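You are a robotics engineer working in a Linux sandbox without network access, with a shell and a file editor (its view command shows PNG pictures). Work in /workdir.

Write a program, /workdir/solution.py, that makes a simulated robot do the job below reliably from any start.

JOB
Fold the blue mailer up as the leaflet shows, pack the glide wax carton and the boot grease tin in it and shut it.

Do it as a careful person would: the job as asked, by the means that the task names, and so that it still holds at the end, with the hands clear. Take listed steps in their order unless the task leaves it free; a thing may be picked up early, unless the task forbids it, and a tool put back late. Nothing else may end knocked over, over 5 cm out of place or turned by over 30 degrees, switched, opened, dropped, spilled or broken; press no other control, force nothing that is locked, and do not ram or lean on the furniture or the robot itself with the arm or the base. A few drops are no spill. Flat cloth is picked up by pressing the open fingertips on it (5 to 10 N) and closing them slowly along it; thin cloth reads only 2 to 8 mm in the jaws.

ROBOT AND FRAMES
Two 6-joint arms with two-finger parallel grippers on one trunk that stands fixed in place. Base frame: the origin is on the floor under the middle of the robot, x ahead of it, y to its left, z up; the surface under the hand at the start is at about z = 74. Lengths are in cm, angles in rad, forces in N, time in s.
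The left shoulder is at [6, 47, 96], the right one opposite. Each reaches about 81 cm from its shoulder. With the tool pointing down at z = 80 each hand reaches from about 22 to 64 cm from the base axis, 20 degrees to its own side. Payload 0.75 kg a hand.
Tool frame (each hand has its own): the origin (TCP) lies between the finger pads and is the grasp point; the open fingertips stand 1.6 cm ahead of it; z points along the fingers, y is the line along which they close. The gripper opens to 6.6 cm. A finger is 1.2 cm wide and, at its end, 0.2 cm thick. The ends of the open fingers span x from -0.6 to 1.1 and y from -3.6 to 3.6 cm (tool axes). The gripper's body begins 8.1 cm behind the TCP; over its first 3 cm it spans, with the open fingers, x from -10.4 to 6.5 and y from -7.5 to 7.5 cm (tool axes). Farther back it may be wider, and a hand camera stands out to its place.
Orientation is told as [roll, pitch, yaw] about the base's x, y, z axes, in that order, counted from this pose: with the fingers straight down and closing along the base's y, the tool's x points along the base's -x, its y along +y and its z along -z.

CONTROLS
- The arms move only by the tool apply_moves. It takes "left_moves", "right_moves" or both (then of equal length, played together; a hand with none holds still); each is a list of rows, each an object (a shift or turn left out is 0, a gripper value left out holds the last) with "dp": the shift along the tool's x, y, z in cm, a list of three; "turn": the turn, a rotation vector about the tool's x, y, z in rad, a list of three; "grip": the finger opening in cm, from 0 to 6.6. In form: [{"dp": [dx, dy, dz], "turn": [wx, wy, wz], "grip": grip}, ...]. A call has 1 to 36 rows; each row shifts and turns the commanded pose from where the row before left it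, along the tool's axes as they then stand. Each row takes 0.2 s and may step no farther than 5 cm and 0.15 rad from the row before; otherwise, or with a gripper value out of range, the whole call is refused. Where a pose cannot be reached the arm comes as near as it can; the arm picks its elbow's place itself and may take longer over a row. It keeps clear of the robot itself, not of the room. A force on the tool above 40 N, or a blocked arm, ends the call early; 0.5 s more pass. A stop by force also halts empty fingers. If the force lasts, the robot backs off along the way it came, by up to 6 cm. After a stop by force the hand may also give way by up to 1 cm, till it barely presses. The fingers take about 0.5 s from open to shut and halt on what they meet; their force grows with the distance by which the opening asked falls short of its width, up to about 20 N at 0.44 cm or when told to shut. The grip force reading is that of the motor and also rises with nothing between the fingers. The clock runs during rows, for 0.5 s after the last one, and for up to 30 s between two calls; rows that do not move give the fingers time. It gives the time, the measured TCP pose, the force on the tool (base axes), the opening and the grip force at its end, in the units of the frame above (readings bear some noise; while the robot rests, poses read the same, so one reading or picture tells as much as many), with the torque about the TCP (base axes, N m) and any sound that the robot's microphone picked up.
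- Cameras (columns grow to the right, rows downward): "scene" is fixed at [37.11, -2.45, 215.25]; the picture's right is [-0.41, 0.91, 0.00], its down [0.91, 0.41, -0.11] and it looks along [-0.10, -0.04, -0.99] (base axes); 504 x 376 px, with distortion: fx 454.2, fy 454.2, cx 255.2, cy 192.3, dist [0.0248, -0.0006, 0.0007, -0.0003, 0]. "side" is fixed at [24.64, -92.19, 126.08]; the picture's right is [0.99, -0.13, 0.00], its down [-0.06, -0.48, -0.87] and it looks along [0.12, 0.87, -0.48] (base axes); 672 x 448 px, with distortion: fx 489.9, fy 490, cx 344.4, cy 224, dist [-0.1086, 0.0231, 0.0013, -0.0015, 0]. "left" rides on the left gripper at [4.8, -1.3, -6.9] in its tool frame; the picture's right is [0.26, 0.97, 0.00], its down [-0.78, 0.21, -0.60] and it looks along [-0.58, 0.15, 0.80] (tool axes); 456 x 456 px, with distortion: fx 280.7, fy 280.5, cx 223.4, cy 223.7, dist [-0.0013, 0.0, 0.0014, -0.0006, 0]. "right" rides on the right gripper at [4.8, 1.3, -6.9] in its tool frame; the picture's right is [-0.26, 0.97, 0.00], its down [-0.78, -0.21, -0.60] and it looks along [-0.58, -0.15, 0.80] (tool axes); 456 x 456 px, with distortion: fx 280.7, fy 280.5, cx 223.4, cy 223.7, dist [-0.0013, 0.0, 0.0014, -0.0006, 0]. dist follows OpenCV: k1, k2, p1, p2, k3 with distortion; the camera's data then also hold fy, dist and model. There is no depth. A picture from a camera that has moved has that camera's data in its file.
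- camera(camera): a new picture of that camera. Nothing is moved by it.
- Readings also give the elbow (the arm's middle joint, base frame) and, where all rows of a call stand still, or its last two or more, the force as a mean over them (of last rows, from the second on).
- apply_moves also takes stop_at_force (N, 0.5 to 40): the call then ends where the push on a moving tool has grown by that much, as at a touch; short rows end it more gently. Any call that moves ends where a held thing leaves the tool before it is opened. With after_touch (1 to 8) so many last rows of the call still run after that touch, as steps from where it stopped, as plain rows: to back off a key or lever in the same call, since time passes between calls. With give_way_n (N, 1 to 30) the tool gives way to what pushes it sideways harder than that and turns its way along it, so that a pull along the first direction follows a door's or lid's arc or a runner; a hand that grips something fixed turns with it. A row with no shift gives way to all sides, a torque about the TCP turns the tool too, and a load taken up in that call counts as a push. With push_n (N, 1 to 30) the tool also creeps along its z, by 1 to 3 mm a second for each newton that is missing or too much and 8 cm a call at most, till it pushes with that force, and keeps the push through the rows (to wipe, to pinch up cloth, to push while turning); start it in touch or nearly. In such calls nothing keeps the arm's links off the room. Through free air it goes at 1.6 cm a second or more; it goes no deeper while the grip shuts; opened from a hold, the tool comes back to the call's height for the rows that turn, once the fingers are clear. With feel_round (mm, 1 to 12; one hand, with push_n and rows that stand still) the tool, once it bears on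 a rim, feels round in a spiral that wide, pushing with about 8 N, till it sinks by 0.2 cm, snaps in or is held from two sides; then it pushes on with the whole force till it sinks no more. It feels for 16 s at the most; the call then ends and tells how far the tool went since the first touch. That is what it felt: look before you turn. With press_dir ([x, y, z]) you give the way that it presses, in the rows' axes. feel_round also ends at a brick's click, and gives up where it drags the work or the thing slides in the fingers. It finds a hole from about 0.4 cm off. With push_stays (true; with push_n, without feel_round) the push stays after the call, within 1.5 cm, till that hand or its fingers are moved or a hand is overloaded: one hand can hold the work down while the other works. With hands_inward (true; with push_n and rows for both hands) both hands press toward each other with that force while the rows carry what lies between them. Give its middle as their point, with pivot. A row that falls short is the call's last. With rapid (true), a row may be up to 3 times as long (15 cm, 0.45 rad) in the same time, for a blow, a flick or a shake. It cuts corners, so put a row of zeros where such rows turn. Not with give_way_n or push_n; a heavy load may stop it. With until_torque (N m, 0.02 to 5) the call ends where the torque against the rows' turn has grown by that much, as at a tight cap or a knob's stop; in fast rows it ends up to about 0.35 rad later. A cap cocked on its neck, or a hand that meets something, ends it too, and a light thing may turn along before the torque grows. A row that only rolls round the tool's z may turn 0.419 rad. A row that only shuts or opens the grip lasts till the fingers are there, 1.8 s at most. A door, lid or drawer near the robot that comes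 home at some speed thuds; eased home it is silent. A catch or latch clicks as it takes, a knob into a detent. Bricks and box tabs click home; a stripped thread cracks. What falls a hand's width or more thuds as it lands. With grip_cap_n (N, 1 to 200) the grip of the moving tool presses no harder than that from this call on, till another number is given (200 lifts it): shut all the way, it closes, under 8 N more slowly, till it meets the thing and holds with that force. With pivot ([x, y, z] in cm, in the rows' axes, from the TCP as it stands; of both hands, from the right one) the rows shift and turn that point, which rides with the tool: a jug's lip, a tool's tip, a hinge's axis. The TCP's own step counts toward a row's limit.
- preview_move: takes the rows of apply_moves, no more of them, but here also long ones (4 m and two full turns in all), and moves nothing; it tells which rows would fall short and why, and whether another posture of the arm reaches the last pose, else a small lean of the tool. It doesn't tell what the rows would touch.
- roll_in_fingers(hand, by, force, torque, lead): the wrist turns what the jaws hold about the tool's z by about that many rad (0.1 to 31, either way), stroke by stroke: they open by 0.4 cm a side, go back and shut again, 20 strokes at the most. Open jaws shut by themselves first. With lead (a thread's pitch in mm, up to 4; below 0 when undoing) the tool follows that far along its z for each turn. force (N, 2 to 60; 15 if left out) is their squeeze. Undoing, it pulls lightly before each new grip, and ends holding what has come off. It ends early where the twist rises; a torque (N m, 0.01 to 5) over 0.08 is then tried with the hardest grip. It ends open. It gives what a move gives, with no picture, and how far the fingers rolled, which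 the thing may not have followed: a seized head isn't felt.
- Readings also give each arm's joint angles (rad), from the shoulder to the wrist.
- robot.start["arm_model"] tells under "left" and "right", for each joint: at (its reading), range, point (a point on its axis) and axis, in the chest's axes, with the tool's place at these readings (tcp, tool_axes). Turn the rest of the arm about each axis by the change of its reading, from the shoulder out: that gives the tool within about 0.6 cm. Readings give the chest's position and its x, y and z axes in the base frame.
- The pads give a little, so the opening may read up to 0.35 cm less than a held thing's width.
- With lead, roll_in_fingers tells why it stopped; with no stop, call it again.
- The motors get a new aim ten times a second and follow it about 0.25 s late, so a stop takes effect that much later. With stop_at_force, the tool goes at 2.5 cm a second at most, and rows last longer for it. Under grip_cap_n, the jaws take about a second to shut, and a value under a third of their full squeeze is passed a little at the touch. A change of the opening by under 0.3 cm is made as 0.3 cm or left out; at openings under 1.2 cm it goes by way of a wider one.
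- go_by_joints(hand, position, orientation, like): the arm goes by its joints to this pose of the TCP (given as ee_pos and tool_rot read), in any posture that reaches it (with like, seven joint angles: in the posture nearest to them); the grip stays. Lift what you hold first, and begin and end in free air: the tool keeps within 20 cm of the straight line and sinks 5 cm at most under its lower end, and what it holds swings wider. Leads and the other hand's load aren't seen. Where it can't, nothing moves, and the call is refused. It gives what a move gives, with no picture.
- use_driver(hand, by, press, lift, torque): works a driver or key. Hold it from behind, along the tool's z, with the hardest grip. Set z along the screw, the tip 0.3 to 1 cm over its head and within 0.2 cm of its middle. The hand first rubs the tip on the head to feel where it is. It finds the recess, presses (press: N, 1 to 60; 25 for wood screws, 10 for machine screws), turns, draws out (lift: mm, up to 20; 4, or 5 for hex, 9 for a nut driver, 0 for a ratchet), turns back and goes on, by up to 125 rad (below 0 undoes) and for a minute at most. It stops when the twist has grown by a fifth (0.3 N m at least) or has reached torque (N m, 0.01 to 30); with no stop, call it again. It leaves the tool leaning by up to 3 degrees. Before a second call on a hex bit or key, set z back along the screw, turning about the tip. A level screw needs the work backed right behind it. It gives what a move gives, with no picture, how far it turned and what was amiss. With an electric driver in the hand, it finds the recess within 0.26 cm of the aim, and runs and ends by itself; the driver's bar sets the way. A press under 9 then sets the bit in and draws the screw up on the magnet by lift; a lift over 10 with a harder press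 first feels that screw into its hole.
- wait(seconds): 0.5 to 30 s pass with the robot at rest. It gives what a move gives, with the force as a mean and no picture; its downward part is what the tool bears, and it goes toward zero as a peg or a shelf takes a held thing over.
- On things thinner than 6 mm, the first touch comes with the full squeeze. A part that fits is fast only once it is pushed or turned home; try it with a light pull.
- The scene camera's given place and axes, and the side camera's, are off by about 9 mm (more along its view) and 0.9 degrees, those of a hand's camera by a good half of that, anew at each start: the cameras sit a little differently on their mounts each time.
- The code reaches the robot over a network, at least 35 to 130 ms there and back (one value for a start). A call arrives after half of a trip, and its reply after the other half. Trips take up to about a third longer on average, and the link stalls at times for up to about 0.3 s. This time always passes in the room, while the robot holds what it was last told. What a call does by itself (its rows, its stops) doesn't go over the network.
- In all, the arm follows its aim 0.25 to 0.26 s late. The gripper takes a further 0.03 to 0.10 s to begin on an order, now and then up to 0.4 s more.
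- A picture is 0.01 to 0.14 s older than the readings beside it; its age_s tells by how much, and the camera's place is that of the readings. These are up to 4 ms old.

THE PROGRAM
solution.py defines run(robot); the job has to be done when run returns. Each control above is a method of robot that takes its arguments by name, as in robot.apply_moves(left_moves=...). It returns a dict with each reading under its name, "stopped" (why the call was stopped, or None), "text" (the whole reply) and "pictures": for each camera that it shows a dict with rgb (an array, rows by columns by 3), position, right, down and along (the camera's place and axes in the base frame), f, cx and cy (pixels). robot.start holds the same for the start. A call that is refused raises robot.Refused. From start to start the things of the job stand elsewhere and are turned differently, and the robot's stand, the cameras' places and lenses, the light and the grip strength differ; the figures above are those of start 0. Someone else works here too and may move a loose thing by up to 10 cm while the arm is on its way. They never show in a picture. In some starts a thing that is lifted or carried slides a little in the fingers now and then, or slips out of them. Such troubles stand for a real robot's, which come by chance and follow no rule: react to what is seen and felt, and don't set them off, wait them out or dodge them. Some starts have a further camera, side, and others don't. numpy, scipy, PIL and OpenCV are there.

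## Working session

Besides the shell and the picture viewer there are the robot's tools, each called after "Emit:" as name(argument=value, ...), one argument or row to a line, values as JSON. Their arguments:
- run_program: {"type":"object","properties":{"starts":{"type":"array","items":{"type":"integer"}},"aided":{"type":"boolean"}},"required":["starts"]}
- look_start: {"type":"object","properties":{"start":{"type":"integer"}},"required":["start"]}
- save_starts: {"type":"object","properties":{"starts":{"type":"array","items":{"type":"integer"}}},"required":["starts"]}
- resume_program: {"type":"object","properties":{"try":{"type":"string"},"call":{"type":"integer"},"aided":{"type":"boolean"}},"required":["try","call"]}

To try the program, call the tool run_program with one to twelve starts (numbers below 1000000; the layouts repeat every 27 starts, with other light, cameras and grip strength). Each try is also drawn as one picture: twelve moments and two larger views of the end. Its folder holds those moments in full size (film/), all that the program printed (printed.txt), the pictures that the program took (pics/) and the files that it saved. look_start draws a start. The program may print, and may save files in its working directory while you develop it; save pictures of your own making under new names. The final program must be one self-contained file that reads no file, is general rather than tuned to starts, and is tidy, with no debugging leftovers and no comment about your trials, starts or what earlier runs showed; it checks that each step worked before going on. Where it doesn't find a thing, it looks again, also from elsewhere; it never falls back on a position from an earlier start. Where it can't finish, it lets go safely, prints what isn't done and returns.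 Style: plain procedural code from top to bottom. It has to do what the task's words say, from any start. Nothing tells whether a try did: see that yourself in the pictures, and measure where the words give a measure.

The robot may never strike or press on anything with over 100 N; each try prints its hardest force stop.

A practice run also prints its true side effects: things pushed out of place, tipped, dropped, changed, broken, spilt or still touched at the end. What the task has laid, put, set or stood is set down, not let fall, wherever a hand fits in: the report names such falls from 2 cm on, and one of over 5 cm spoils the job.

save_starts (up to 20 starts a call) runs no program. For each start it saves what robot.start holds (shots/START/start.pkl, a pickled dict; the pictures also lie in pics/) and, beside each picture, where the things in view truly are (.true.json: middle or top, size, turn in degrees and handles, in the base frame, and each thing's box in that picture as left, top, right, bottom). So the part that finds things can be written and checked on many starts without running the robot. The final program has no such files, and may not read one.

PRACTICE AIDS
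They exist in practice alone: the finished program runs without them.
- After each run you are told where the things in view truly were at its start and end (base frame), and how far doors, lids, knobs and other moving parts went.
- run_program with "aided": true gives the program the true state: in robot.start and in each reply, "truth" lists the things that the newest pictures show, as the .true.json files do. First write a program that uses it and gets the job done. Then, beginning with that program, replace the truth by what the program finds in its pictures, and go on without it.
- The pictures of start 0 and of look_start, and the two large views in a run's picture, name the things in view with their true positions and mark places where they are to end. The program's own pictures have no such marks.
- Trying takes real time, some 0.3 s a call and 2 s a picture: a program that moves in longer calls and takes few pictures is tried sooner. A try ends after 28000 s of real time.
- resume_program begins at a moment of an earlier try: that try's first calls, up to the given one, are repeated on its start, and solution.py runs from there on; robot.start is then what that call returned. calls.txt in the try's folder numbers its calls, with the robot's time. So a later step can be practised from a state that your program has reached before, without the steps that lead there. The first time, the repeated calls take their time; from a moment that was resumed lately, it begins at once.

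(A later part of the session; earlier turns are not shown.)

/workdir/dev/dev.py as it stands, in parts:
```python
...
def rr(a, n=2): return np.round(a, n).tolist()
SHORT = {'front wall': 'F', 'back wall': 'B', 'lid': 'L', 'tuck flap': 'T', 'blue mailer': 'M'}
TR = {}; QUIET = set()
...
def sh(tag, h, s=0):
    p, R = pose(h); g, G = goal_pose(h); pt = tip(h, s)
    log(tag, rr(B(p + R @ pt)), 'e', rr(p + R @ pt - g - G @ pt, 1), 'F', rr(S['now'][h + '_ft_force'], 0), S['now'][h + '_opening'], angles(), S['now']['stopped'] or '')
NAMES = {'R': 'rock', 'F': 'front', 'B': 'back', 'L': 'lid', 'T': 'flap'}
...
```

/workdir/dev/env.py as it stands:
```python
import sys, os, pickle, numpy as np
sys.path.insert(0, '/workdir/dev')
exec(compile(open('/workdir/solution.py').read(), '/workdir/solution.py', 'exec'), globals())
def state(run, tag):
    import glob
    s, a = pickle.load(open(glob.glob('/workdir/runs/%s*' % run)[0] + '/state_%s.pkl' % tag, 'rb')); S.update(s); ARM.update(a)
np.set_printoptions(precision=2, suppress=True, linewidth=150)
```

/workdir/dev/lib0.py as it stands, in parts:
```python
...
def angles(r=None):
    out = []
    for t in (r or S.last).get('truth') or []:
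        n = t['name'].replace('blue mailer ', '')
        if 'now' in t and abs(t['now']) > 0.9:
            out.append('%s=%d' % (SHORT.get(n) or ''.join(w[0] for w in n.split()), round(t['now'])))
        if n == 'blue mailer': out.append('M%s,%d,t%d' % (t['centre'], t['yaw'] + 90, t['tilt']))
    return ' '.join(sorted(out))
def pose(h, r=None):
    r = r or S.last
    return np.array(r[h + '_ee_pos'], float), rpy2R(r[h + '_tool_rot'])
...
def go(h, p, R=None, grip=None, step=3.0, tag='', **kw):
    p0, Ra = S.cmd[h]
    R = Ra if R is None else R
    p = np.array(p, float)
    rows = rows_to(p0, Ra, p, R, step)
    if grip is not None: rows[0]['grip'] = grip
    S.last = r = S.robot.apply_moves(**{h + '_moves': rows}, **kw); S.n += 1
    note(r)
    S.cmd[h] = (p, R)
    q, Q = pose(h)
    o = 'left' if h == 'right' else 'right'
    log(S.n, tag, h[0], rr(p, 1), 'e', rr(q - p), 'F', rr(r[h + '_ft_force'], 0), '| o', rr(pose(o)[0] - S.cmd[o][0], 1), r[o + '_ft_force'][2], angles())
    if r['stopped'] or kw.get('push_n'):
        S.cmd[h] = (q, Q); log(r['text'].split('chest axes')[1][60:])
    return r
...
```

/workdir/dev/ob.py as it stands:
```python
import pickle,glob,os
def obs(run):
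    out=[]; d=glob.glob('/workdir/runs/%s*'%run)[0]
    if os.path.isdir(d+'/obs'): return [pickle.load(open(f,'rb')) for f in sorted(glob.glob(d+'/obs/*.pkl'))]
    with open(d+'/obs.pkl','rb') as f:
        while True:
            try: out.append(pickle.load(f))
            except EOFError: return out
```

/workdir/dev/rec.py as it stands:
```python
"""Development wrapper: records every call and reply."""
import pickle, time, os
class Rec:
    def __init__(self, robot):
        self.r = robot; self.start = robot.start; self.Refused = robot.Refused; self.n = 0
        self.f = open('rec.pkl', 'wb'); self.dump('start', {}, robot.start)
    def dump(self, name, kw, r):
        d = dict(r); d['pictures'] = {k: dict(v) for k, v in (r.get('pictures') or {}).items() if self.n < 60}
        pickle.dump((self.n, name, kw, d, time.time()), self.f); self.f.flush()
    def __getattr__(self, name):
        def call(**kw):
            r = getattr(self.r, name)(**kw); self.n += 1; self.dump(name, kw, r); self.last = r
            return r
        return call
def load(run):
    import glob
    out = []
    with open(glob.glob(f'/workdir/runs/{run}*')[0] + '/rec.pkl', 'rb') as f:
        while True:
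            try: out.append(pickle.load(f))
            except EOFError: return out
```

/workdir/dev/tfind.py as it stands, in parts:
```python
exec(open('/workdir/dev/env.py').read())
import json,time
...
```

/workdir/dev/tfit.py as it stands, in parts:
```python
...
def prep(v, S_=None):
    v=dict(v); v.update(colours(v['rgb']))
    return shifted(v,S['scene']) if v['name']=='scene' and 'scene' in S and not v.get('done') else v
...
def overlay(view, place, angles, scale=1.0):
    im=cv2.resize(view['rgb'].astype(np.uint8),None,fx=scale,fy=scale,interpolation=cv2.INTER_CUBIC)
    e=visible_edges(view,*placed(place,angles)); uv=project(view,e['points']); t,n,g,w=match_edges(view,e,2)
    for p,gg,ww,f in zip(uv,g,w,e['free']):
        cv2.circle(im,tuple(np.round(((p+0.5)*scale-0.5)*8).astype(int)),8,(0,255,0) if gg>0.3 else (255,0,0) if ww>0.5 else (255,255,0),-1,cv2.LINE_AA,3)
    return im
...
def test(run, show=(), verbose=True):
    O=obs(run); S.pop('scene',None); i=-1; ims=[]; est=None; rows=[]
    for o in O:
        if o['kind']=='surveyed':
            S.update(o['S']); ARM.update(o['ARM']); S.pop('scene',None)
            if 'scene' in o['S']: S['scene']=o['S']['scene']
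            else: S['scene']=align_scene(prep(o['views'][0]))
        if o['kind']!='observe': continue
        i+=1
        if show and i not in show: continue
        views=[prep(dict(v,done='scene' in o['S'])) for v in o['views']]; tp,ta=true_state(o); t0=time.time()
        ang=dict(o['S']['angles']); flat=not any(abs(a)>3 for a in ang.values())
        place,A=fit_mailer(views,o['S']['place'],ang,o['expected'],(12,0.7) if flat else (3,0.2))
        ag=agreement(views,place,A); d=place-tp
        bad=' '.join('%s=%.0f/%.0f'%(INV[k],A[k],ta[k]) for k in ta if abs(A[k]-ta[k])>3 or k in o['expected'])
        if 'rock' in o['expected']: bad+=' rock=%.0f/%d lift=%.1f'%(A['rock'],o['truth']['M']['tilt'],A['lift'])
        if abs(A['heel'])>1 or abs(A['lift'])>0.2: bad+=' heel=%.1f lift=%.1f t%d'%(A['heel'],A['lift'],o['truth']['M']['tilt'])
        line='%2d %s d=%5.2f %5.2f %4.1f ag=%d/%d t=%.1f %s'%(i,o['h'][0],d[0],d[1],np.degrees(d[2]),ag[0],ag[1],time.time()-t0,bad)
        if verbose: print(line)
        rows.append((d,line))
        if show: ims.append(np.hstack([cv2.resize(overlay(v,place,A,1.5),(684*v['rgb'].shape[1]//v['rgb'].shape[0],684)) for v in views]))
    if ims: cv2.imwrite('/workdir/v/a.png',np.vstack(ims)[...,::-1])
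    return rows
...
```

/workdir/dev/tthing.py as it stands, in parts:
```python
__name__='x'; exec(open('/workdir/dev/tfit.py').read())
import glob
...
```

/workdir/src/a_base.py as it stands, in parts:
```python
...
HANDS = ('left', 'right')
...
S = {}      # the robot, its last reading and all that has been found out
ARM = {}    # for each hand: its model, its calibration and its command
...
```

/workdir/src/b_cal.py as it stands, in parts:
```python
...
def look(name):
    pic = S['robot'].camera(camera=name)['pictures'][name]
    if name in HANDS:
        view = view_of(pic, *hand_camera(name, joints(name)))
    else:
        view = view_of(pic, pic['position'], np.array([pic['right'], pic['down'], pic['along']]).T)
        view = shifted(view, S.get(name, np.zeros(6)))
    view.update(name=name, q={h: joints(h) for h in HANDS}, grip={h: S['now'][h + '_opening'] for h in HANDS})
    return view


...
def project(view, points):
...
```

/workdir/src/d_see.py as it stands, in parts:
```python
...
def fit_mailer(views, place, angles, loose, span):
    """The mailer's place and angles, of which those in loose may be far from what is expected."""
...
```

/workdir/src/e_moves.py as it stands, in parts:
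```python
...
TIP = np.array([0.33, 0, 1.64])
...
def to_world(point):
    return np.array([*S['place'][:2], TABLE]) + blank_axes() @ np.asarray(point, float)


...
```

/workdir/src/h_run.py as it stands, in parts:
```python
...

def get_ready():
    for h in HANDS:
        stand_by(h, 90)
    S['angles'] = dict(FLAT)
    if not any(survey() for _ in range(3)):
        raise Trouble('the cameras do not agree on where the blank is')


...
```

```bash
cd /workdir && cat > dev/calls.py <<'EOF'
# calls.py run first last : tool pose in the base frame and truth per call
exec(open('/workdir/dev/env.py').read())
from rec import load
R=load(sys.argv[1]); state(sys.argv[1],'get_ready'); names=sys.argv[4].split(',') if len(sys.argv)>4 else []
for n,name,kw,d,t in R[int(sys.argv[2]):int(sys.argv[3])+1]:
    if name!='apply_moves': continue
    S['now']=d; out='%d t%.0f'%(n,d['t'])
    for h in HANDS:
        if h+'_moves' in kw:
            p,A=pose(h); out+=' %s%d tip%s z%s g%.2f F%s'%(h[0],len(kw[h+'_moves']),rr(p+A@TIP,1),rr(A[:,2],2),d[h+'_opening'],rr(d[h+'_ft_force'],0))
    for x in d.get('truth') or []:
        k=SHORT.get(x['name'].replace('blue mailer ','')) or ''.join(w[0] for w in x['name'].replace('blue mailer ','').split())
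        if k in names: out+=' %s=%s'%(k,round(x['now']) if 'now' in x else '%s,%d,t%d'%(x['centre'],x['yaw'],x['tilt']))
    print(out.replace(', ',',').replace('.0,',','),(d['stopped'] or '')[:50])
EOF
python3 dev/calls.py 056_start1 548 600 M,gwc,bgt | cut -c1-200; echo; python3 dev/calls.py 056_start23 520 530 M,gwc | cut -c1-200; ls runs/056_start1 runs/056_start1/film
```

```text
548 t1050 l2 tip[50.2,29,76.9] z[-0.26,0.1,-0.96] g6.55 F[2,-1,4.0] M=[33.8,-0.9,74.1],-86,t0 gwc=[50.5,28.6,74.9],157,t0 bgt=[44.5,-29.1,74.9],-120,t0 
549 t1051 l1 tip[49.8,29.1,76.5] z[-0.27,0.1,-0.96] g6.55 F[15,-7,-5.0] M=[33.8,-0.9,74.1],-86,t0 gwc=[50.5,28.6,74.9],157,t0 bgt=[44.5,-29.1,74.9],-120,t0 
550 t1052 l1 tip[50.2,28.9,77.4] z[-0.25,0.11,-0.96] g6.55 F[6,-3,-6.0] M=[33.8,-0.9,74.1],-86,t0 gwc=[50.5,28.6,74.9],157,t0 bgt=[44.5,-29.1,74.9],-120,t0 
551 t1052 l1 tip[50,29,77.0] z[-0.26,0.11,-0.96] g6.55 F[2,-0,3.0] M=[33.8,-0.9,74.1],-86,t0 gwc=[50.5,28.6,74.9],157,t0 bgt=[44.5,-29.1,74.9],-120,t0 
552 t1053 l1 tip[50,29,76.9] z[-0.26,0.11,-0.96] g6.55 F[8,-4,-5.0] M=[33.8,-0.9,74.1],-86,t0 gwc=[50.5,28.6,74.9],157,t0 bgt=[44.5,-29.1,74.9],-120,t0 
553 t1055 l5 tip[49.9,28.9,74.1] z[-0.27,0.11,-0.96] g6.55 F[-6,2,3.0] M=[33.8,-0.9,74.1],-86,t0 gwc=[50.5,28.6,74.9],157,t0 bgt=[44.5,-29.1,74.9],-120,t0 
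554 t1056 l1 tip[50.1,29.1,74.2] z[-0.26,0.11,-0.96] g6.55 F[17,-7,-5.0] M=[33.8,-0.9,74.1],-86,t0 gwc=[50.5,28.6,74.9],157,t0 bgt=[44.5,-29.1,74.9],-120,t0 
555 t1057 l1 tip[50.2,29.1,74.5] z[-0.25,0.11,-0.96] g6.55 F[11,-4,-6.0] M=[33.8,-0.9,74.1],-86,t0 gwc=[50.5,28.6,74.9],157,t0 bgt=[44.5,-29.1,74.9],-120,t0 
556 t1060 l9 tip[50.1,29.1,74.6] z[-0.25,0.11,-0.96] g4.12 F[16,-6,-0.0] M=[33.8,-0.9,74.1],-86,t0 gwc=[50.6,28.8,74.9],157,t0 bgt=[44.5,-29.1,74.9],-120,t0 
557 t1061 l2 tip[49.9,29.2,75.6] z[-0.26,0.11,-0.96] g4.12 F[10,-4,-8.0] M=[33.8,-0.9,74.1],-86,t0 gwc=[50.3,28.9,75.9],157,t1 bgt=[44.5,-29.1,74.9],-120,t0 
558 t1068 l32 tip[31.9,25.6,76.2] z[0.28,0.01,-0.96] g4.12 F[6,-7,-7.0] M=[32.7,-1.5,74.1],-79,t0 gwc=[32.3,25.3,76.4],4,t1 bgt=[44.5,-29.1,74.9],-120,t0 
559 t1070 l5 tip[32.5,14.7,76.2] z[0.28,0.02,-0.96] g4.12 F[-4,7,2.0] M=[32.7,-1.5,74.1],-79,t0 gwc=[32.9,14.5,76.4],4,t1 bgt=[44.5,-29.1,74.9],-120,t0 
560 t1074 l14 tip[33.6,3.2,76.7] z[0.29,0.02,-0.96] g3.36 F[-2,5,1.0] M=[33.8,-6.5,74.1],-89,t0 gwc=[34.2,3,81.5],3,t6 bgt=[44.5,-29.1,74.9],-120,t0 stopped in row 14 (left hand): the held thing left
561 t1075 l1 tip[33.6,2.9,76.8] z[0.28,0.01,-0.96] g3.36 F[-4,10,4.0] r1 tip[33.1,-33.3,92.3] z[-0,-0,-1.0] g6.53 F[-6,-4,-2.0] M=[33.8,-6.5,74.1],-89,t0 gwc=[34.3,2.8,81.5],4,t6 bgt=[44.5,-29.1,74.9]
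562 t1076 l1 tip[33.6,2.7,76.7] z[0.28,0.01,-0.96] g3.36 F[-4,7,8.0] M=[33.9,-6.5,74.1],-89,t0 gwc=[34.3,2.7,81.5],4,t7 bgt=[44.5,-29.1,74.9],-120,t0 
563 t1077 l3 tip[33.7,2.9,76.2] z[0.27,0.01,-0.96] g5.24 F[-2,3,3.0] M=[33.8,-6.7,74.1],-89,t0 gwc=[34,3.9,76.1],1,t90 bgt=[44.5,-29.1,74.9],-120,t0 
564 t1078 l4 tip[33.7,3,79.3] z[0.27,0.02,-0.96] g5.24 F[0,-1,-6.0] M=[33.8,-6.7,74.1],-89,t0 gwc=[34,3.9,76.1],1,t90 bgt=[44.5,-29.1,74.9],-120,t0 
565 t1079 l3 tip[31.8,2.9,86.0] z[0.28,0.02,-0.96] g5.24 F[0,-1,-6.0] M=[33.8,-6.7,74.1],-89,t0 gwc=[34,3.9,76.1],1,t90 bgt=[44.5,-29.1,74.9],-120,t0 
566 t1080 l3 tip[31.6,2.9,85.9] z[0.27,0.01,-0.96] g6.55 F[2,-5,-6.0] M=[33.8,-6.7,74.1],-89,t0 gwc=[34,3.9,76.1],1,t90 bgt=[44.5,-29.1,74.9],-120,t0 
569 t1084 l7 tip[30.6,19.6,87.4] z[0.27,0.01,-0.96] g6.55 F[5,-9,-1.0] M=[33.8,-6.7,74.1],-89,t0 gwc=[34,3.9,76.1],1,t90 bgt=[44.5,-29.1,74.9],-120,t0 
570 t1088 l18 tip[33.1,26.3,91.5] z[-0.01,-0.38,-0.92] g6.55 F[6,-3,-2.0] M=[33.8,-6.7,74.1],-89,t0 gwc=[34,3.9,76.1],1,t90 bgt=[44.5,-29.1,74.9],-120,t0 
574 t1095 r24 tip[29.7,-19.7,99.2] z[-0,-0.01,-1.0] g6.53 F[-6,-7,-4.0] M=[33.8,-6.7,74.1],-89,t0 gwc=[34,3.9,76.1],1,t90 bgt=[44.5,-29.1,74.9],-120,t0 
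578 t1100 r14 tip[44.4,-29.4,83.1] z[-0.25,-0.1,-0.96] g6.53 F[-10,-4,1.0] M=[33.8,-6.7,74.1],-89,t0 gwc=[34,3.9,76.1],1,t90 bgt=[44.5,-29.1,74.9],-120,t0 
581 t1102 r2 tip[43.9,-29.2,77.2] z[-0.26,-0.11,-0.96] g6.53 F[2,1,4.0] M=[33.8,-6.7,74.1],-89,t0 gwc=[34,3.9,76.1],1,t90 bgt=[44.5,-29.1,74.9],-120,t0 
582 t1103 r1 tip[43.9,-29,77.1] z[-0.25,-0.11,-0.96] g6.53 F[8,4,-4.0] M=[33.8,-6.7,74.1],-89,t0 gwc=[34,3.9,76.1],1,t90 bgt=[44.5,-29.1,74.9],-120,t0 
583 t1104 r1 tip[43.7,-29,77.0] z[-0.26,-0.11,-0.96] g6.53 F[13,5,-4.0] M=[33.8,-6.7,74.1],-89,t0 gwc=[34,3.9,76.1],1,t90 bgt=[44.5,-29.1,74.9],-120,t0 
584 t1105 r1 tip[43.7,-29,77.1] z[-0.26,-0.11,-0.96] g6.53 F[10,5,-6.0] M=[33.8,-6.7,74.1],-89,t0 gwc=[34,3.9,76.1],1,t90 bgt=[44.5,-29.1,74.9],-120,t0 
585 t1106 r1 tip[43.7,-29,77.1] z[-0.26,-0.11,-0.96] g6.53 F[8,4,-7.0] M=[33.8,-6.7,74.1],-89,t0 gwc=[34,3.9,76.1],1,t90 bgt=[44.5,-29.1,74.9],-120,t0 
586 t1107 r5 tip[43.6,-29,74.8] z[-0.26,-0.1,-0.96] g6.53 F[-2,-1,4.0] M=[33.8,-6.7,74.1],-89,t0 gwc=[34,3.9,76.1],1,t90 bgt=[44.5,-29.1,74.9],-120,t0 
587 t1108 r1 tip[43.7,-28.9,74.5] z[-0.25,-0.1,-0.96] g6.53 F[1,1,4.0] M=[33.8,-6.7,74.1],-89,t0 gwc=[34,3.9,76.1],1,t90 bgt=[44.5,-29.1,74.9],-120,t0 
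588 t1111 r9 tip[43.7,-29,74.5] z[-0.25,-0.1,-0.96] g5.06 F[3,1,6.0] M=[33.8,-6.7,74.1],-89,t0 gwc=[34,3.9,76.1],1,t90 bgt=[44.4,-29.1,74.9],-120,t0 
589 t1112 r2 tip[43.7,-29.1,75.7] z[-0.26,-0.11,-0.96] g5.06 F[10,5,-8.0] M=[33.8,-6.7,74.1],-89,t0 gwc=[34,3.9,76.1],1,t90 bgt=[44.4,-29.2,76.2],-120,t0 
590 t1119 r31 tip[34,-32.3,76.2] z[0.27,0,-0.96] g5.06 F[7,4,-6.0] M=[30.2,-7.7,74.1],-115,t0 gwc=[34,3.9,76.1],1,t90 bgt=[34.5,-32.3,76.6],39,t0 
591 t1121 r5 tip[33.9,-21.4,76.1] z[0.27,0.01,-0.96] g5.06 F[-4,-7,2.0] M=[30.7,0.5,74.2],-114,t0 gwc=[35.2,9.9,76.1],-24,t90 bgt=[34.5,-21.5,76.5],39,t0 
592 t1124 r15 tip[33.8,-9.4,76.5] z[0.28,-0,-0.96] g5.06 F[0,2,4.0] M=[31.4,16,76.4],-113,t14 gwc=[39,22.2,76.1],-20,t90 bgt=[34.3,-9.6,76.9],39,t1 
593 t1125 r1 tip[33.7,-9.6,75.7] z[0.28,-0.01,-0.96] g5.06 F[-2,-2,4.0] M=[31.4,16,76.4],-113,t14 gwc=[39,22.2,76.1],-20,t90 bgt=[34.2,-9.7,76.2],39,t1 
594 t1126 r1 tip[34.2,-8.7,76.3] z[0.28,0.01,-0.96] g5.06 F[-4,-9,2.0] M=[31.4,16,76.4],-113,t14 gwc=[39,22.2,76.1],-20,t90 bgt=[34.6,-8.9,76.7],39,t1 
595 t1127 r1 tip[34.1,-8.9,76.2] z[0.28,0.01,-0.96] g5.06 F[0,-0,2.0] M=[31.4,16,76.4],-113,t14 gwc=[39,22.2,76.1],-20,t90 bgt=[34.6,-9.1,76.6],39,t1 
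596 t1127 r1 tip[34,-9.1,75.9] z[0.28,0,-0.96] g5.06 F[1,3,3.0] M=[31.4,16,76.4],-113,t14 gwc=[39,22.2,76.1],-20,t90 bgt=[34.5,-9.3,76.4],39,t1 
597 t1129 r4 tip[33.9,-9.4,74.6] z[0.28,-0,-0.96] g5.06 F[-1,-1,3.0] M=[31.4,16,76.4],-113,t14 gwc=[39,22.2,76.1],-20,t90 bgt=[34.4,-9.5,75.1],39,t1 
598 t1130 r3 tip[34,-9.3,74.5] z[0.28,-0,-0.96] g6.28 F[-0,0,3.0] M=[31.4,16,76.4],-113,t14 gwc=[39,22.2,76.1],-20,t90 bgt=[34.4,-9.5,74.9],39,t0 
599 t1132 r4 tip[34,-9.4,77.4] z[0.28,-0,-0.96] g6.28 F[1,2,-7.0] M=[31.4,16,76.4],-113,t14 gwc=[39,22.2,76.1],-20,t90 bgt=[34.4,-9.5,74.9],39,t0 
600 t1133 r3 tip[32,-9.1,84.2] z[0.29,0.01,-0.96] g6.28 F[5,10,-6.0] M=[31.4,16,76.4],-113,t14 gwc=[39,22.2,76.1],-20,t90 bgt=[34.4,-9.5,74.9],39,t0 

520 t951 l1 tip[48.7,23.4,77.2] z[-0.25,0.11,-0.96] g6.59 F[8,-4,-5.0] M=[33.3,-1.1,74.1],-87,t0 gwc=[49,22.7,74.9],158,t0 
521 t953 l5 tip[48.8,23.5,74.7] z[-0.25,0.11,-0.96] g6.59 F[-6,3,4.0] M=[33.3,-1.1,74.1],-87,t0 gwc=[49,22.7,74.9],158,t0 
522 t957 l9 tip[48.8,23.5,74.5] z[-0.25,0.11,-0.96] g4.14 F[-9,4,4.0] M=[33.3,-1.1,74.1],-87,t0 gwc=[49,22.7,74.9],158,t0 
523 t958 l2 tip[48.6,23.6,75.6] z[-0.26,0.12,-0.96] g4.14 F[7,-4,-7.0] M=[33.3,-1.1,74.1],-87,t0 gwc=[48.9,22.8,76.1],158,t1 
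524 t964 l27 tip[32,25.5,76.1] z[0.28,0.01,-0.96] g4.14 F[6,-5,-6.0] M=[29.6,-0.4,74.1],-59,t0 gwc=[32.5,24.9,76.3],6,t1 
525 t965 l5 tip[32.8,14.6,76.1] z[0.28,0.01,-0.96] g4.14 F[-4,7,2.0] M=[28,-2.4,74.1],-49,t0 gwc=[33.1,14.1,76.3],6,t1 
526 t969 l14 tip[33.8,1.6,79.6] z[0.3,-0.03,-0.95] g4.14 F[-9,16,31.0] M=[25.8,-9.9,74.2],-78,t0 gwc=[33.9,1.1,79.9],5,t4 
527 t970 l1 tip[33.9,1.6,79.8] z[0.31,-0.04,-0.95] g4.14 F[-1,3,2.0] M=[25.9,-10,74.2],-78,t0 gwc=[34,1,80.0],5,t4 stopped in row 1 (left hand): the force on the too
528 t972 l13 tip[34.1,1.1,79.8] z[0.31,-0.06,-0.95] g4.14 F[-2,5,1.0] M=[25.9,-10.2,74.2],-78,t0 gwc=[34.1,0.6,80.0],4,t5 stopped in row 11 (left hand): the force on the to
529 t974 l3 tip[34.2,1,79.9] z[0.31,-0.06,-0.95] g5.33 F[2,-2,1.0] M=[25.6,-10.5,74.2],-76,t0 gwc=[34.2,0.5,74.9],5,t0 
530 t975 l4 tip[34.2,1,82.8] z[0.31,-0.06,-0.95] g5.33 F[2,-0,-6.0] M=[25.4,-10.6,74.2],-75,t0 gwc=[34.2,0.5,74.9],5,t0 
runs/056_start1:
calls.txt
film
film.png
log.txt
obs
pics
printed.txt
rec.pkl
solution.py
state_clear_table.pkl
state_ear.pkl
state_fold_ears.pkl
state_get_ready.pkl
state_lbe.pkl
state_lock_sides.pkl
state_raise_walls.pkl
state_right.pkl

runs/056_start1/film:
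00_0s.png
01_76s.png
02_142s.png
03_226s.png
04_397s.png
05_498s.png
06_669s.png
07_814s.png
08_1015s.png
09_1088s.png
10_1145s.png
11_1158s.png
```

```bash
cd /workdir && cat > dev/ov.py <<'EOF'
# ov.py size cols run:n[:view] ...   overlay of the fitted model on dumped observations
__name__='x'; exec(open('/workdir/dev/tfit.py').read())
size,cols=int(sys.argv[1]),int(sys.argv[2]); T=[]
for a in sys.argv[3:]:
    run,n,*k=a.split(':'); o=pickle.load(open('/workdir/runs/%s/obs/%04d.pkl'%(run,int(n)),'rb')); S.update(o['S']); ARM.update(o['ARM'])
    views=[prep(dict(v,done=True)) for v in o['views']]; v=views[int(k[0]) if k else 0]
    if o['kind']=='observe':
        place,A=fit_mailer(views,o['S']['place'],o['prior'],o['expected'],(3,0.2)); im=overlay(v,place,A,1.5)
        if v['name']=='scene':
            c=np.int32(project(v,to_world([0,0,5]))*1.5); im=np.pad(im,((150,150),(150,150),(0,0)))[c[1]:c[1]+300,c[0]:c[0]+300]
    else: im=v['rgb'].astype(np.uint8)
    im=cv2.resize(im,(size,size),interpolation=cv2.INTER_AREA).copy(); cv2.putText(im,a,(3,12),0,0.4,(255,255,0),1); T.append(im)
while len(T)%cols: T.append(T[0]*0)
cv2.imwrite('/workdir/v/a.png',np.vstack([np.hstack(T[i:i+cols]) for i in range(0,len(T),cols)])[...,::-1])
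EOF
python3 dev/ov.py 440 4 056_start4:517 056_start8:522 056_start19:547 056_start19:579 056_start19:552 056_start19:611 056_start19:679 056_start19:696; python3 - <<'EOF'
import json
print([t['name'] for t in json.load(open('/workdir/shots/1/pics/000_scene.true.json'))['things'] if 'mailer' not in t['name']])
EOF
```

```text
['glide wax carton', 'boot grease tin']
```

View /workdir/v/a.png

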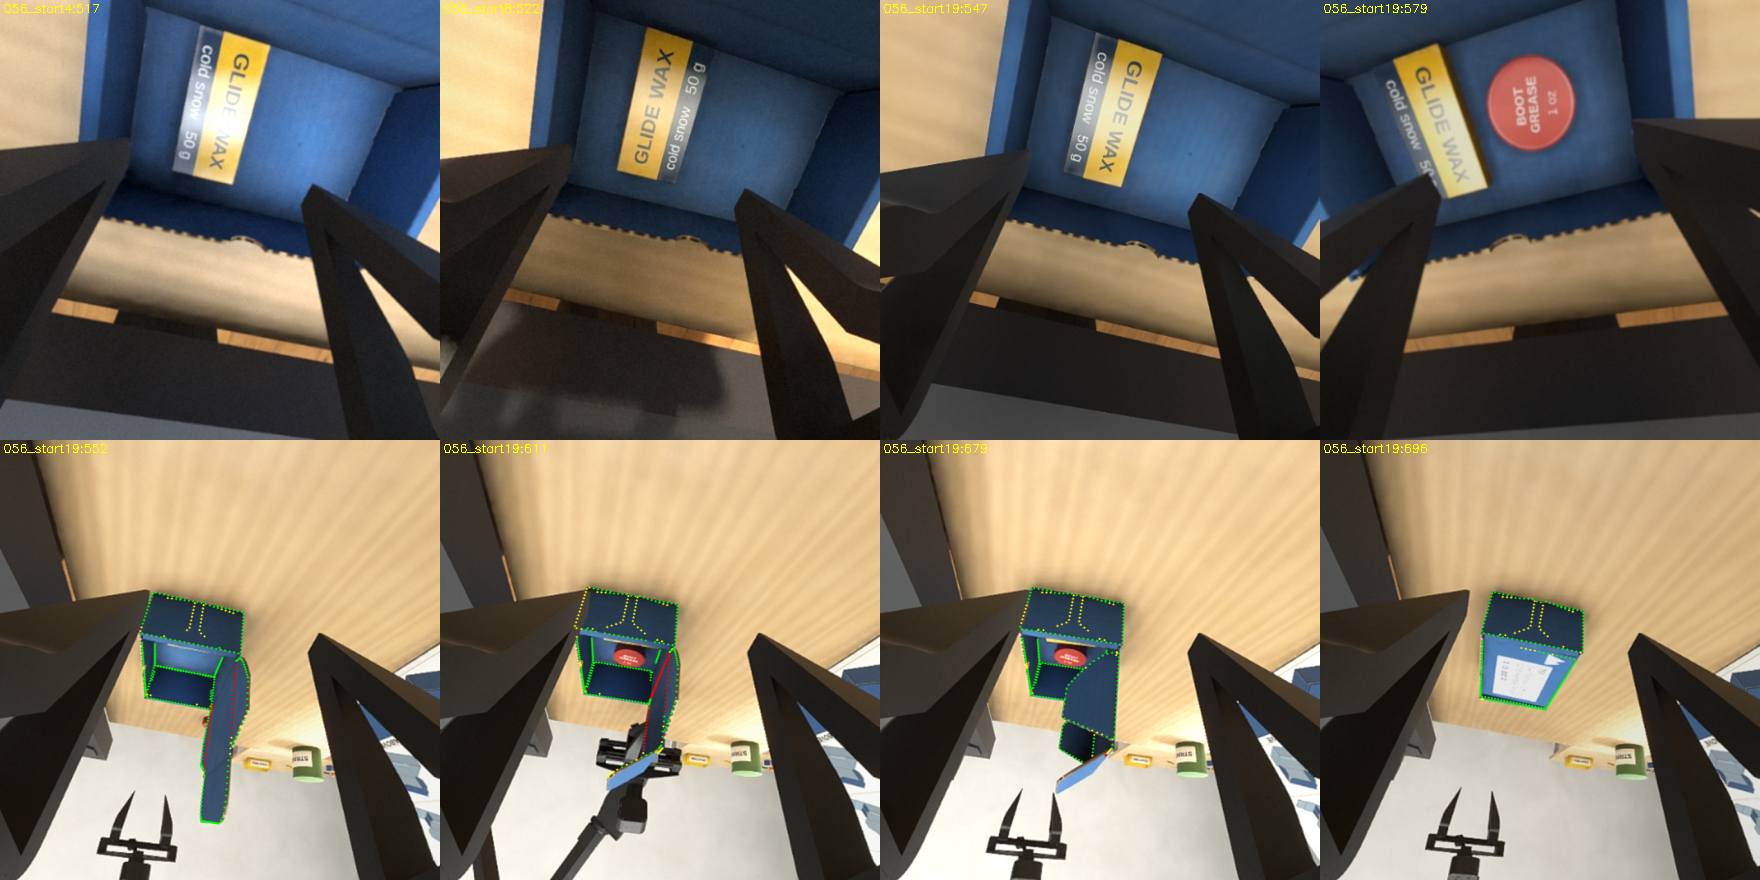

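```bash
cd /workdir && python3 dev/calls.py 056_start14 573 600 M,llw,L | cut -c1-160; echo;  python3 dev/calls.py 056_start19 612 636 M,llw,L | cut -c1-160; grep -c "obs" runs/055_start*/log.txt; grep -h -A8 "== fold_lid" runs/055_start2/log.txt | cut -c1-100
```

```text
574 t1097 l12 tip[39.1,22.5,88.4] z[0.07,-0.97,-0.25] g1.48 F[-0,-0,4.0] M=[33.2,-0.5,74.4],-86,t1 L=0 llw=1 
575 t1098 l1 tip[39.3,20.4,88.6] z[0.08,-0.97,-0.25] g1.48 F[-7,3,4.0] M=[33.2,-0.5,74.4],-86,t1 L=0 llw=1 
576 t1100 l7 tip[39.9,12.7,86.6] z[0.08,-0.96,-0.25] g1.48 F[-8,3,5.0] M=[33.2,-0.5,74.4],-86,t1 llw=1 L=0 
577 t1101 l1 tip[40.1,12.6,86.6] z[0.08,-0.96,-0.25] g1.48 F[-7,4,5.0] M=[33.2,-0.5,74.4],-86,t1 llw=1 L=0 
578 t1102 l1 tip[40.2,12.7,86.5] z[0.08,-0.96,-0.25] g1.48 F[-6,2,5.0] M=[33.2,-0.5,74.4],-86,t1 llw=1 L=0 
579 t1103 l1 tip[40,12.9,86.2] z[0.07,-0.96,-0.26] g1.48 F[7,-3,-7.0] M=[33.2,-0.5,74.4],-86,t1 llw=1 L=0 
580 t1103 l1 tip[40,13,86.3] z[0.07,-0.96,-0.26] g1.48 F[7,-3,-9.0] M=[33.2,-0.5,74.4],-86,t1 llw=1 L=0 
581 t1111 l36 tip[38.1,5.3,86.5] z[0.09,-0.96,-0.26] g1.70 F[-4,7,4.0] M=[31.8,-1.7,74.4],-76,t2 llw=9 L=0 
582 t1112 l1 tip[38.1,5.1,86.4] z[0.08,-0.96,-0.27] g1.37 F[-7,8,7.0] M=[31.9,-1.7,74.4],-77,t2 llw=8 L=0 
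583 t1113 l3 tip[38.4,5,86.5] z[0.09,-0.96,-0.26] g0.00 F[-1,5,4.0] M=[32.1,-1.6,74.4],-78,t2 llw=14 L=0 
584 t1117 l16 tip[36.4,8.4,86.4] z[0.08,-0.96,-0.26] g5.18 F[8,-5,-9.0] M=[30.7,-1.5,74.4],-72,t2 llw=14 L=0 
585 t1118 l1 tip[36.7,8.5,86.4] z[0.09,-0.96,-0.26] g5.18 F[3,-1,-6.0] M=[30.8,-1.5,74.4],-73,t2 llw=14 L=0 
586 t1120 l6 tip[35.7,18,88.6] z[0.09,-0.96,-0.25] g5.22 F[7,-4,-8.0] M=[32.6,-0.6,74.5],-84,t2 L=0 llw=6 
587 t1123 l14 tip[32.4,26.3,91.3] z[-0,-0.39,-0.92] g6.60 F[2,0,-5.0] M=[32.7,-0.6,74.5],-85,t2 L=0 llw=6 
591 t1128 l13 tip[38.4,22.5,88.6] z[0.09,-0.96,-0.25] g1.50 F[1,-0,4.0] M=[32.7,-0.5,74.5],-85,t2 L=0 llw=6 
592 t1129 l1 tip[38.5,20.5,88.5] z[0.09,-0.96,-0.25] g1.50 F[-7,1,4.0] M=[32.7,-0.5,74.5],-85,t2 L=0 llw=6 
593 t1131 l7 tip[39.3,12.8,86.5] z[0.1,-0.96,-0.25] g1.50 F[-5,4,5.0] M=[32.7,-0.5,74.5],-85,t2 llw=6 L=0 
594 t1139 l36 tip[38.9,6.3,86.5] z[0.15,-0.96,-0.26] g1.78 F[-10,22,9.0] M=[34.5,-4,74.5],-77,t2 llw=23 L=0 
595 t1140 l1 tip[39,6.2,86.4] z[0.14,-0.96,-0.26] g1.50 F[-10,21,9.0] M=[34.6,-4,74.5],-78,t2 llw=24 L=0 
596 t1141 l3 tip[38,5.1,86.5] z[0.11,-0.96,-0.26] g0.00 F[-5,8,5.0] M=[32.3,-1.4,74.4],-78,t1 llw=13 L=0 
597 t1145 l16 tip[36,8.3,86.5] z[0.11,-0.96,-0.25] g5.08 F[9,-5,-7.0] M=[30.6,-1.6,74.5],-71,t2 llw=15 L=0 
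598 t1146 l2 tip[36.3,8.4,86.5] z[0.12,-0.96,-0.25] g5.11 F[-3,4,2.0] M=[30.8,-1.6,74.5],-72,t2 llw=16 L=0 
599 t1148 l6 tip[34.9,17.7,88.7] z[0.12,-0.96,-0.24] g5.14 F[7,-2,-8.0] M=[32.6,-0.7,74.5],-84,t2 L=0 llw=9 
600 t1152 l15 tip[31.9,26.3,91.3] z[-0.01,-0.39,-0.92] g6.60 F[2,0,-6.0] M=[32.7,-0.6,74.5],-85,t2 L=0 llw=9 

612 t1171 l12 tip[38.2,22.8,88.6] z[0.08,-0.96,-0.25] g1.46 F[2,-0,4.0] M=[32,0.2,74.1],-85,t0 L=0 llw=1 
613 t1172 l1 tip[38.4,20.6,88.5] z[0.08,-0.97,-0.25] g1.46 F[-6,2,4.0] M=[32,0.2,74.1],-85,t0 L=0 llw=1 
614 t1174 l7 tip[39.1,13.1,86.7] z[0.08,-0.96,-0.26] g1.46 F[-5,3,5.0] M=[32,0.2,74.1],-85,t0 llw=1 L=0 
615 t1175 l1 tip[39.3,13,86.4] z[0.08,-0.96,-0.26] g1.46 F[-6,3,4.0] M=[32,0.2,74.1],-85,t0 llw=1 L=0 
616 t1183 l36 tip[39.1,6.7,86.4] z[0.14,-0.96,-0.26] g1.70 F[-10,24,10.0] M=[33.4,-3,74.4],-79,t3 llw=24 L=1 
617 t1184 l1 tip[39.4,6.6,86.5] z[0.14,-0.96,-0.26] g1.42 F[-10,24,10.0] M=[33.7,-3,74.5],-80,t3 llw=26 L=2 
618 t1186 l3 tip[37.7,5.1,86.1] z[0.1,-0.96,-0.26] g0.00 F[-6,9,5.0] M=[31.5,-0.9,74.2],-78,t0 llw=12 L=0 
619 t1190 l16 tip[35.9,8.5,86.4] z[0.1,-0.96,-0.25] g5.22 F[8,-5,-8.0] M=[29.8,-1,74.1],-71,t0 llw=14 L=-1 
620 t1191 l2 tip[36.3,8.8,86.5] z[0.11,-0.96,-0.25] g5.24 F[1,1,2.0] M=[29.9,-0.8,74.2],-73,t0 llw=16 L=-1 
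621 t1193 l6 tip[34.7,18.2,88.3] z[0.11,-0.96,-0.24] g5.28 F[7,-2,-8.0] M=[31.6,0,74.1],-84,t0 L=-1 llw=10 
622 t1197 l15 tip[32,26.7,91.3] z[-0,-0.39,-0.92] g6.58 F[1,-0,-5.0] M=[31.6,0.1,74.1],-84,t0 L=-1 llw=10 
626 t1202 l13 tip[37.2,22.7,88.6] z[0.1,-0.96,-0.25] g1.51 F[1,-1,5.0] M=[31.6,0.1,74.2],-84,t0 L=-1 llw=10 
627 t1203 l1 tip[37.5,20.8,88.6] z[0.11,-0.96,-0.25] g1.51 F[-5,2,3.0] M=[31.6,0.1,74.1],-84,t0 L=-1 llw=10 
628 t1205 l7 tip[38.4,13.2,86.4] z[0.1,-0.96,-0.25] g1.51 F[-5,3,4.0] M=[31.6,0.1,74.2],-84,t0 llw=10 L=-1 
629 t1213 l36 tip[36.5,5.2,86.4] z[0.12,-0.96,-0.26] g1.49 F[-6,7,5.0] M=[31.9,-0.3,74.1],-83,t0 llw=162 L=-1 
630 t1214 l1 tip[36.6,5.1,86.4] z[0.12,-0.96,-0.26] g1.30 F[-6,7,4.0] M=[31.9,-0.2,74.2],-83,t0 llw=165 L=-1 
631 t1220 l3 tip[36.8,5,86.4] z[0.12,-0.96,-0.26] g0.74 F[-5,4,4.0] M=[31.9,-0.2,74.2],-83,t0 llw=172 L=-1 
633 t1226 r1 tip[38.6,-6.2,84.6] z[-0.09,0.96,-0.26] g0.22 F[-5,-4,4.0] M=[31.9,-0.2,74.1],-83,t0 llw=172 L=-1 
634 t1228 r3 tip[38.4,-6.1,84.6] z[-0.1,0.96,-0.25] g3.50 F[-6,-3,4.0] M=[31.6,-0.6,74.1],-82,t0 llw=172 L=-1 
635 t1228 r1 tip[38.2,-5.8,84.5] z[-0.1,0.96,-0.25] g3.50 F[-6,-3,4.0] M=[31.6,-0.6,74.1],-82,t0 llw=172 L=-1 
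636 t1230 r7 tip[39.3,-17.3,87.0] z[-0.1,0.96,-0.25] g3.50 F[7,3,-8.0] M=[31.6,-0.6,74.1],-82,t0 llw=172 L=-1 
runs/055_start0/log.txt:30
runs/055_start15/log.txt:28
runs/055_start2/log.txt:30
runs/055_start25/log.txt:28
580 == fold_lid
592 obs l M[33.2,-0.2],4 B=90 F=89 lbe=90? lfe=90? liw=97? low=90? lwt=83 rbe=90 rfe=90 riw=94 rlw=-
599 112 [2.42,5.08,16.32] e [0.3,-0.1,0.4] F [-2,2,4] 0.17 M[33.4,-0.3],4,t1 B=90 F=89? T=110 lbe=90
608 obs l M[33.3,-0.2],4,t1 B=90 F=89 L=-1 T=56 lbe=90? lfe=90? liw=97? low=90? lwt=83 rbe=90 rfe=90
625 obs r M[33.7,-0.5],5,t1 B=90 F=90 T=56 lbe=90 lfe=90 liw=97 llw=172 low=90 lwt=83 rbe=90? rfe=90
640 obs r M[33.3,-0.8],5 B=90 F=90 T=56 lbe=90 lfe=90 liw=96 llw=172 low=90 lwt=83 rbe=90? rfe=90? r
660 obs l M[34,-0.1],6 B=90? F=90? T=56 lbe=90 lfe=90 liw=96 llw=103 low=90 lwt=83 rbe=90? rfe=90 ri
660 SAVED fold_lid t 1266
660 == shut_mailer
```

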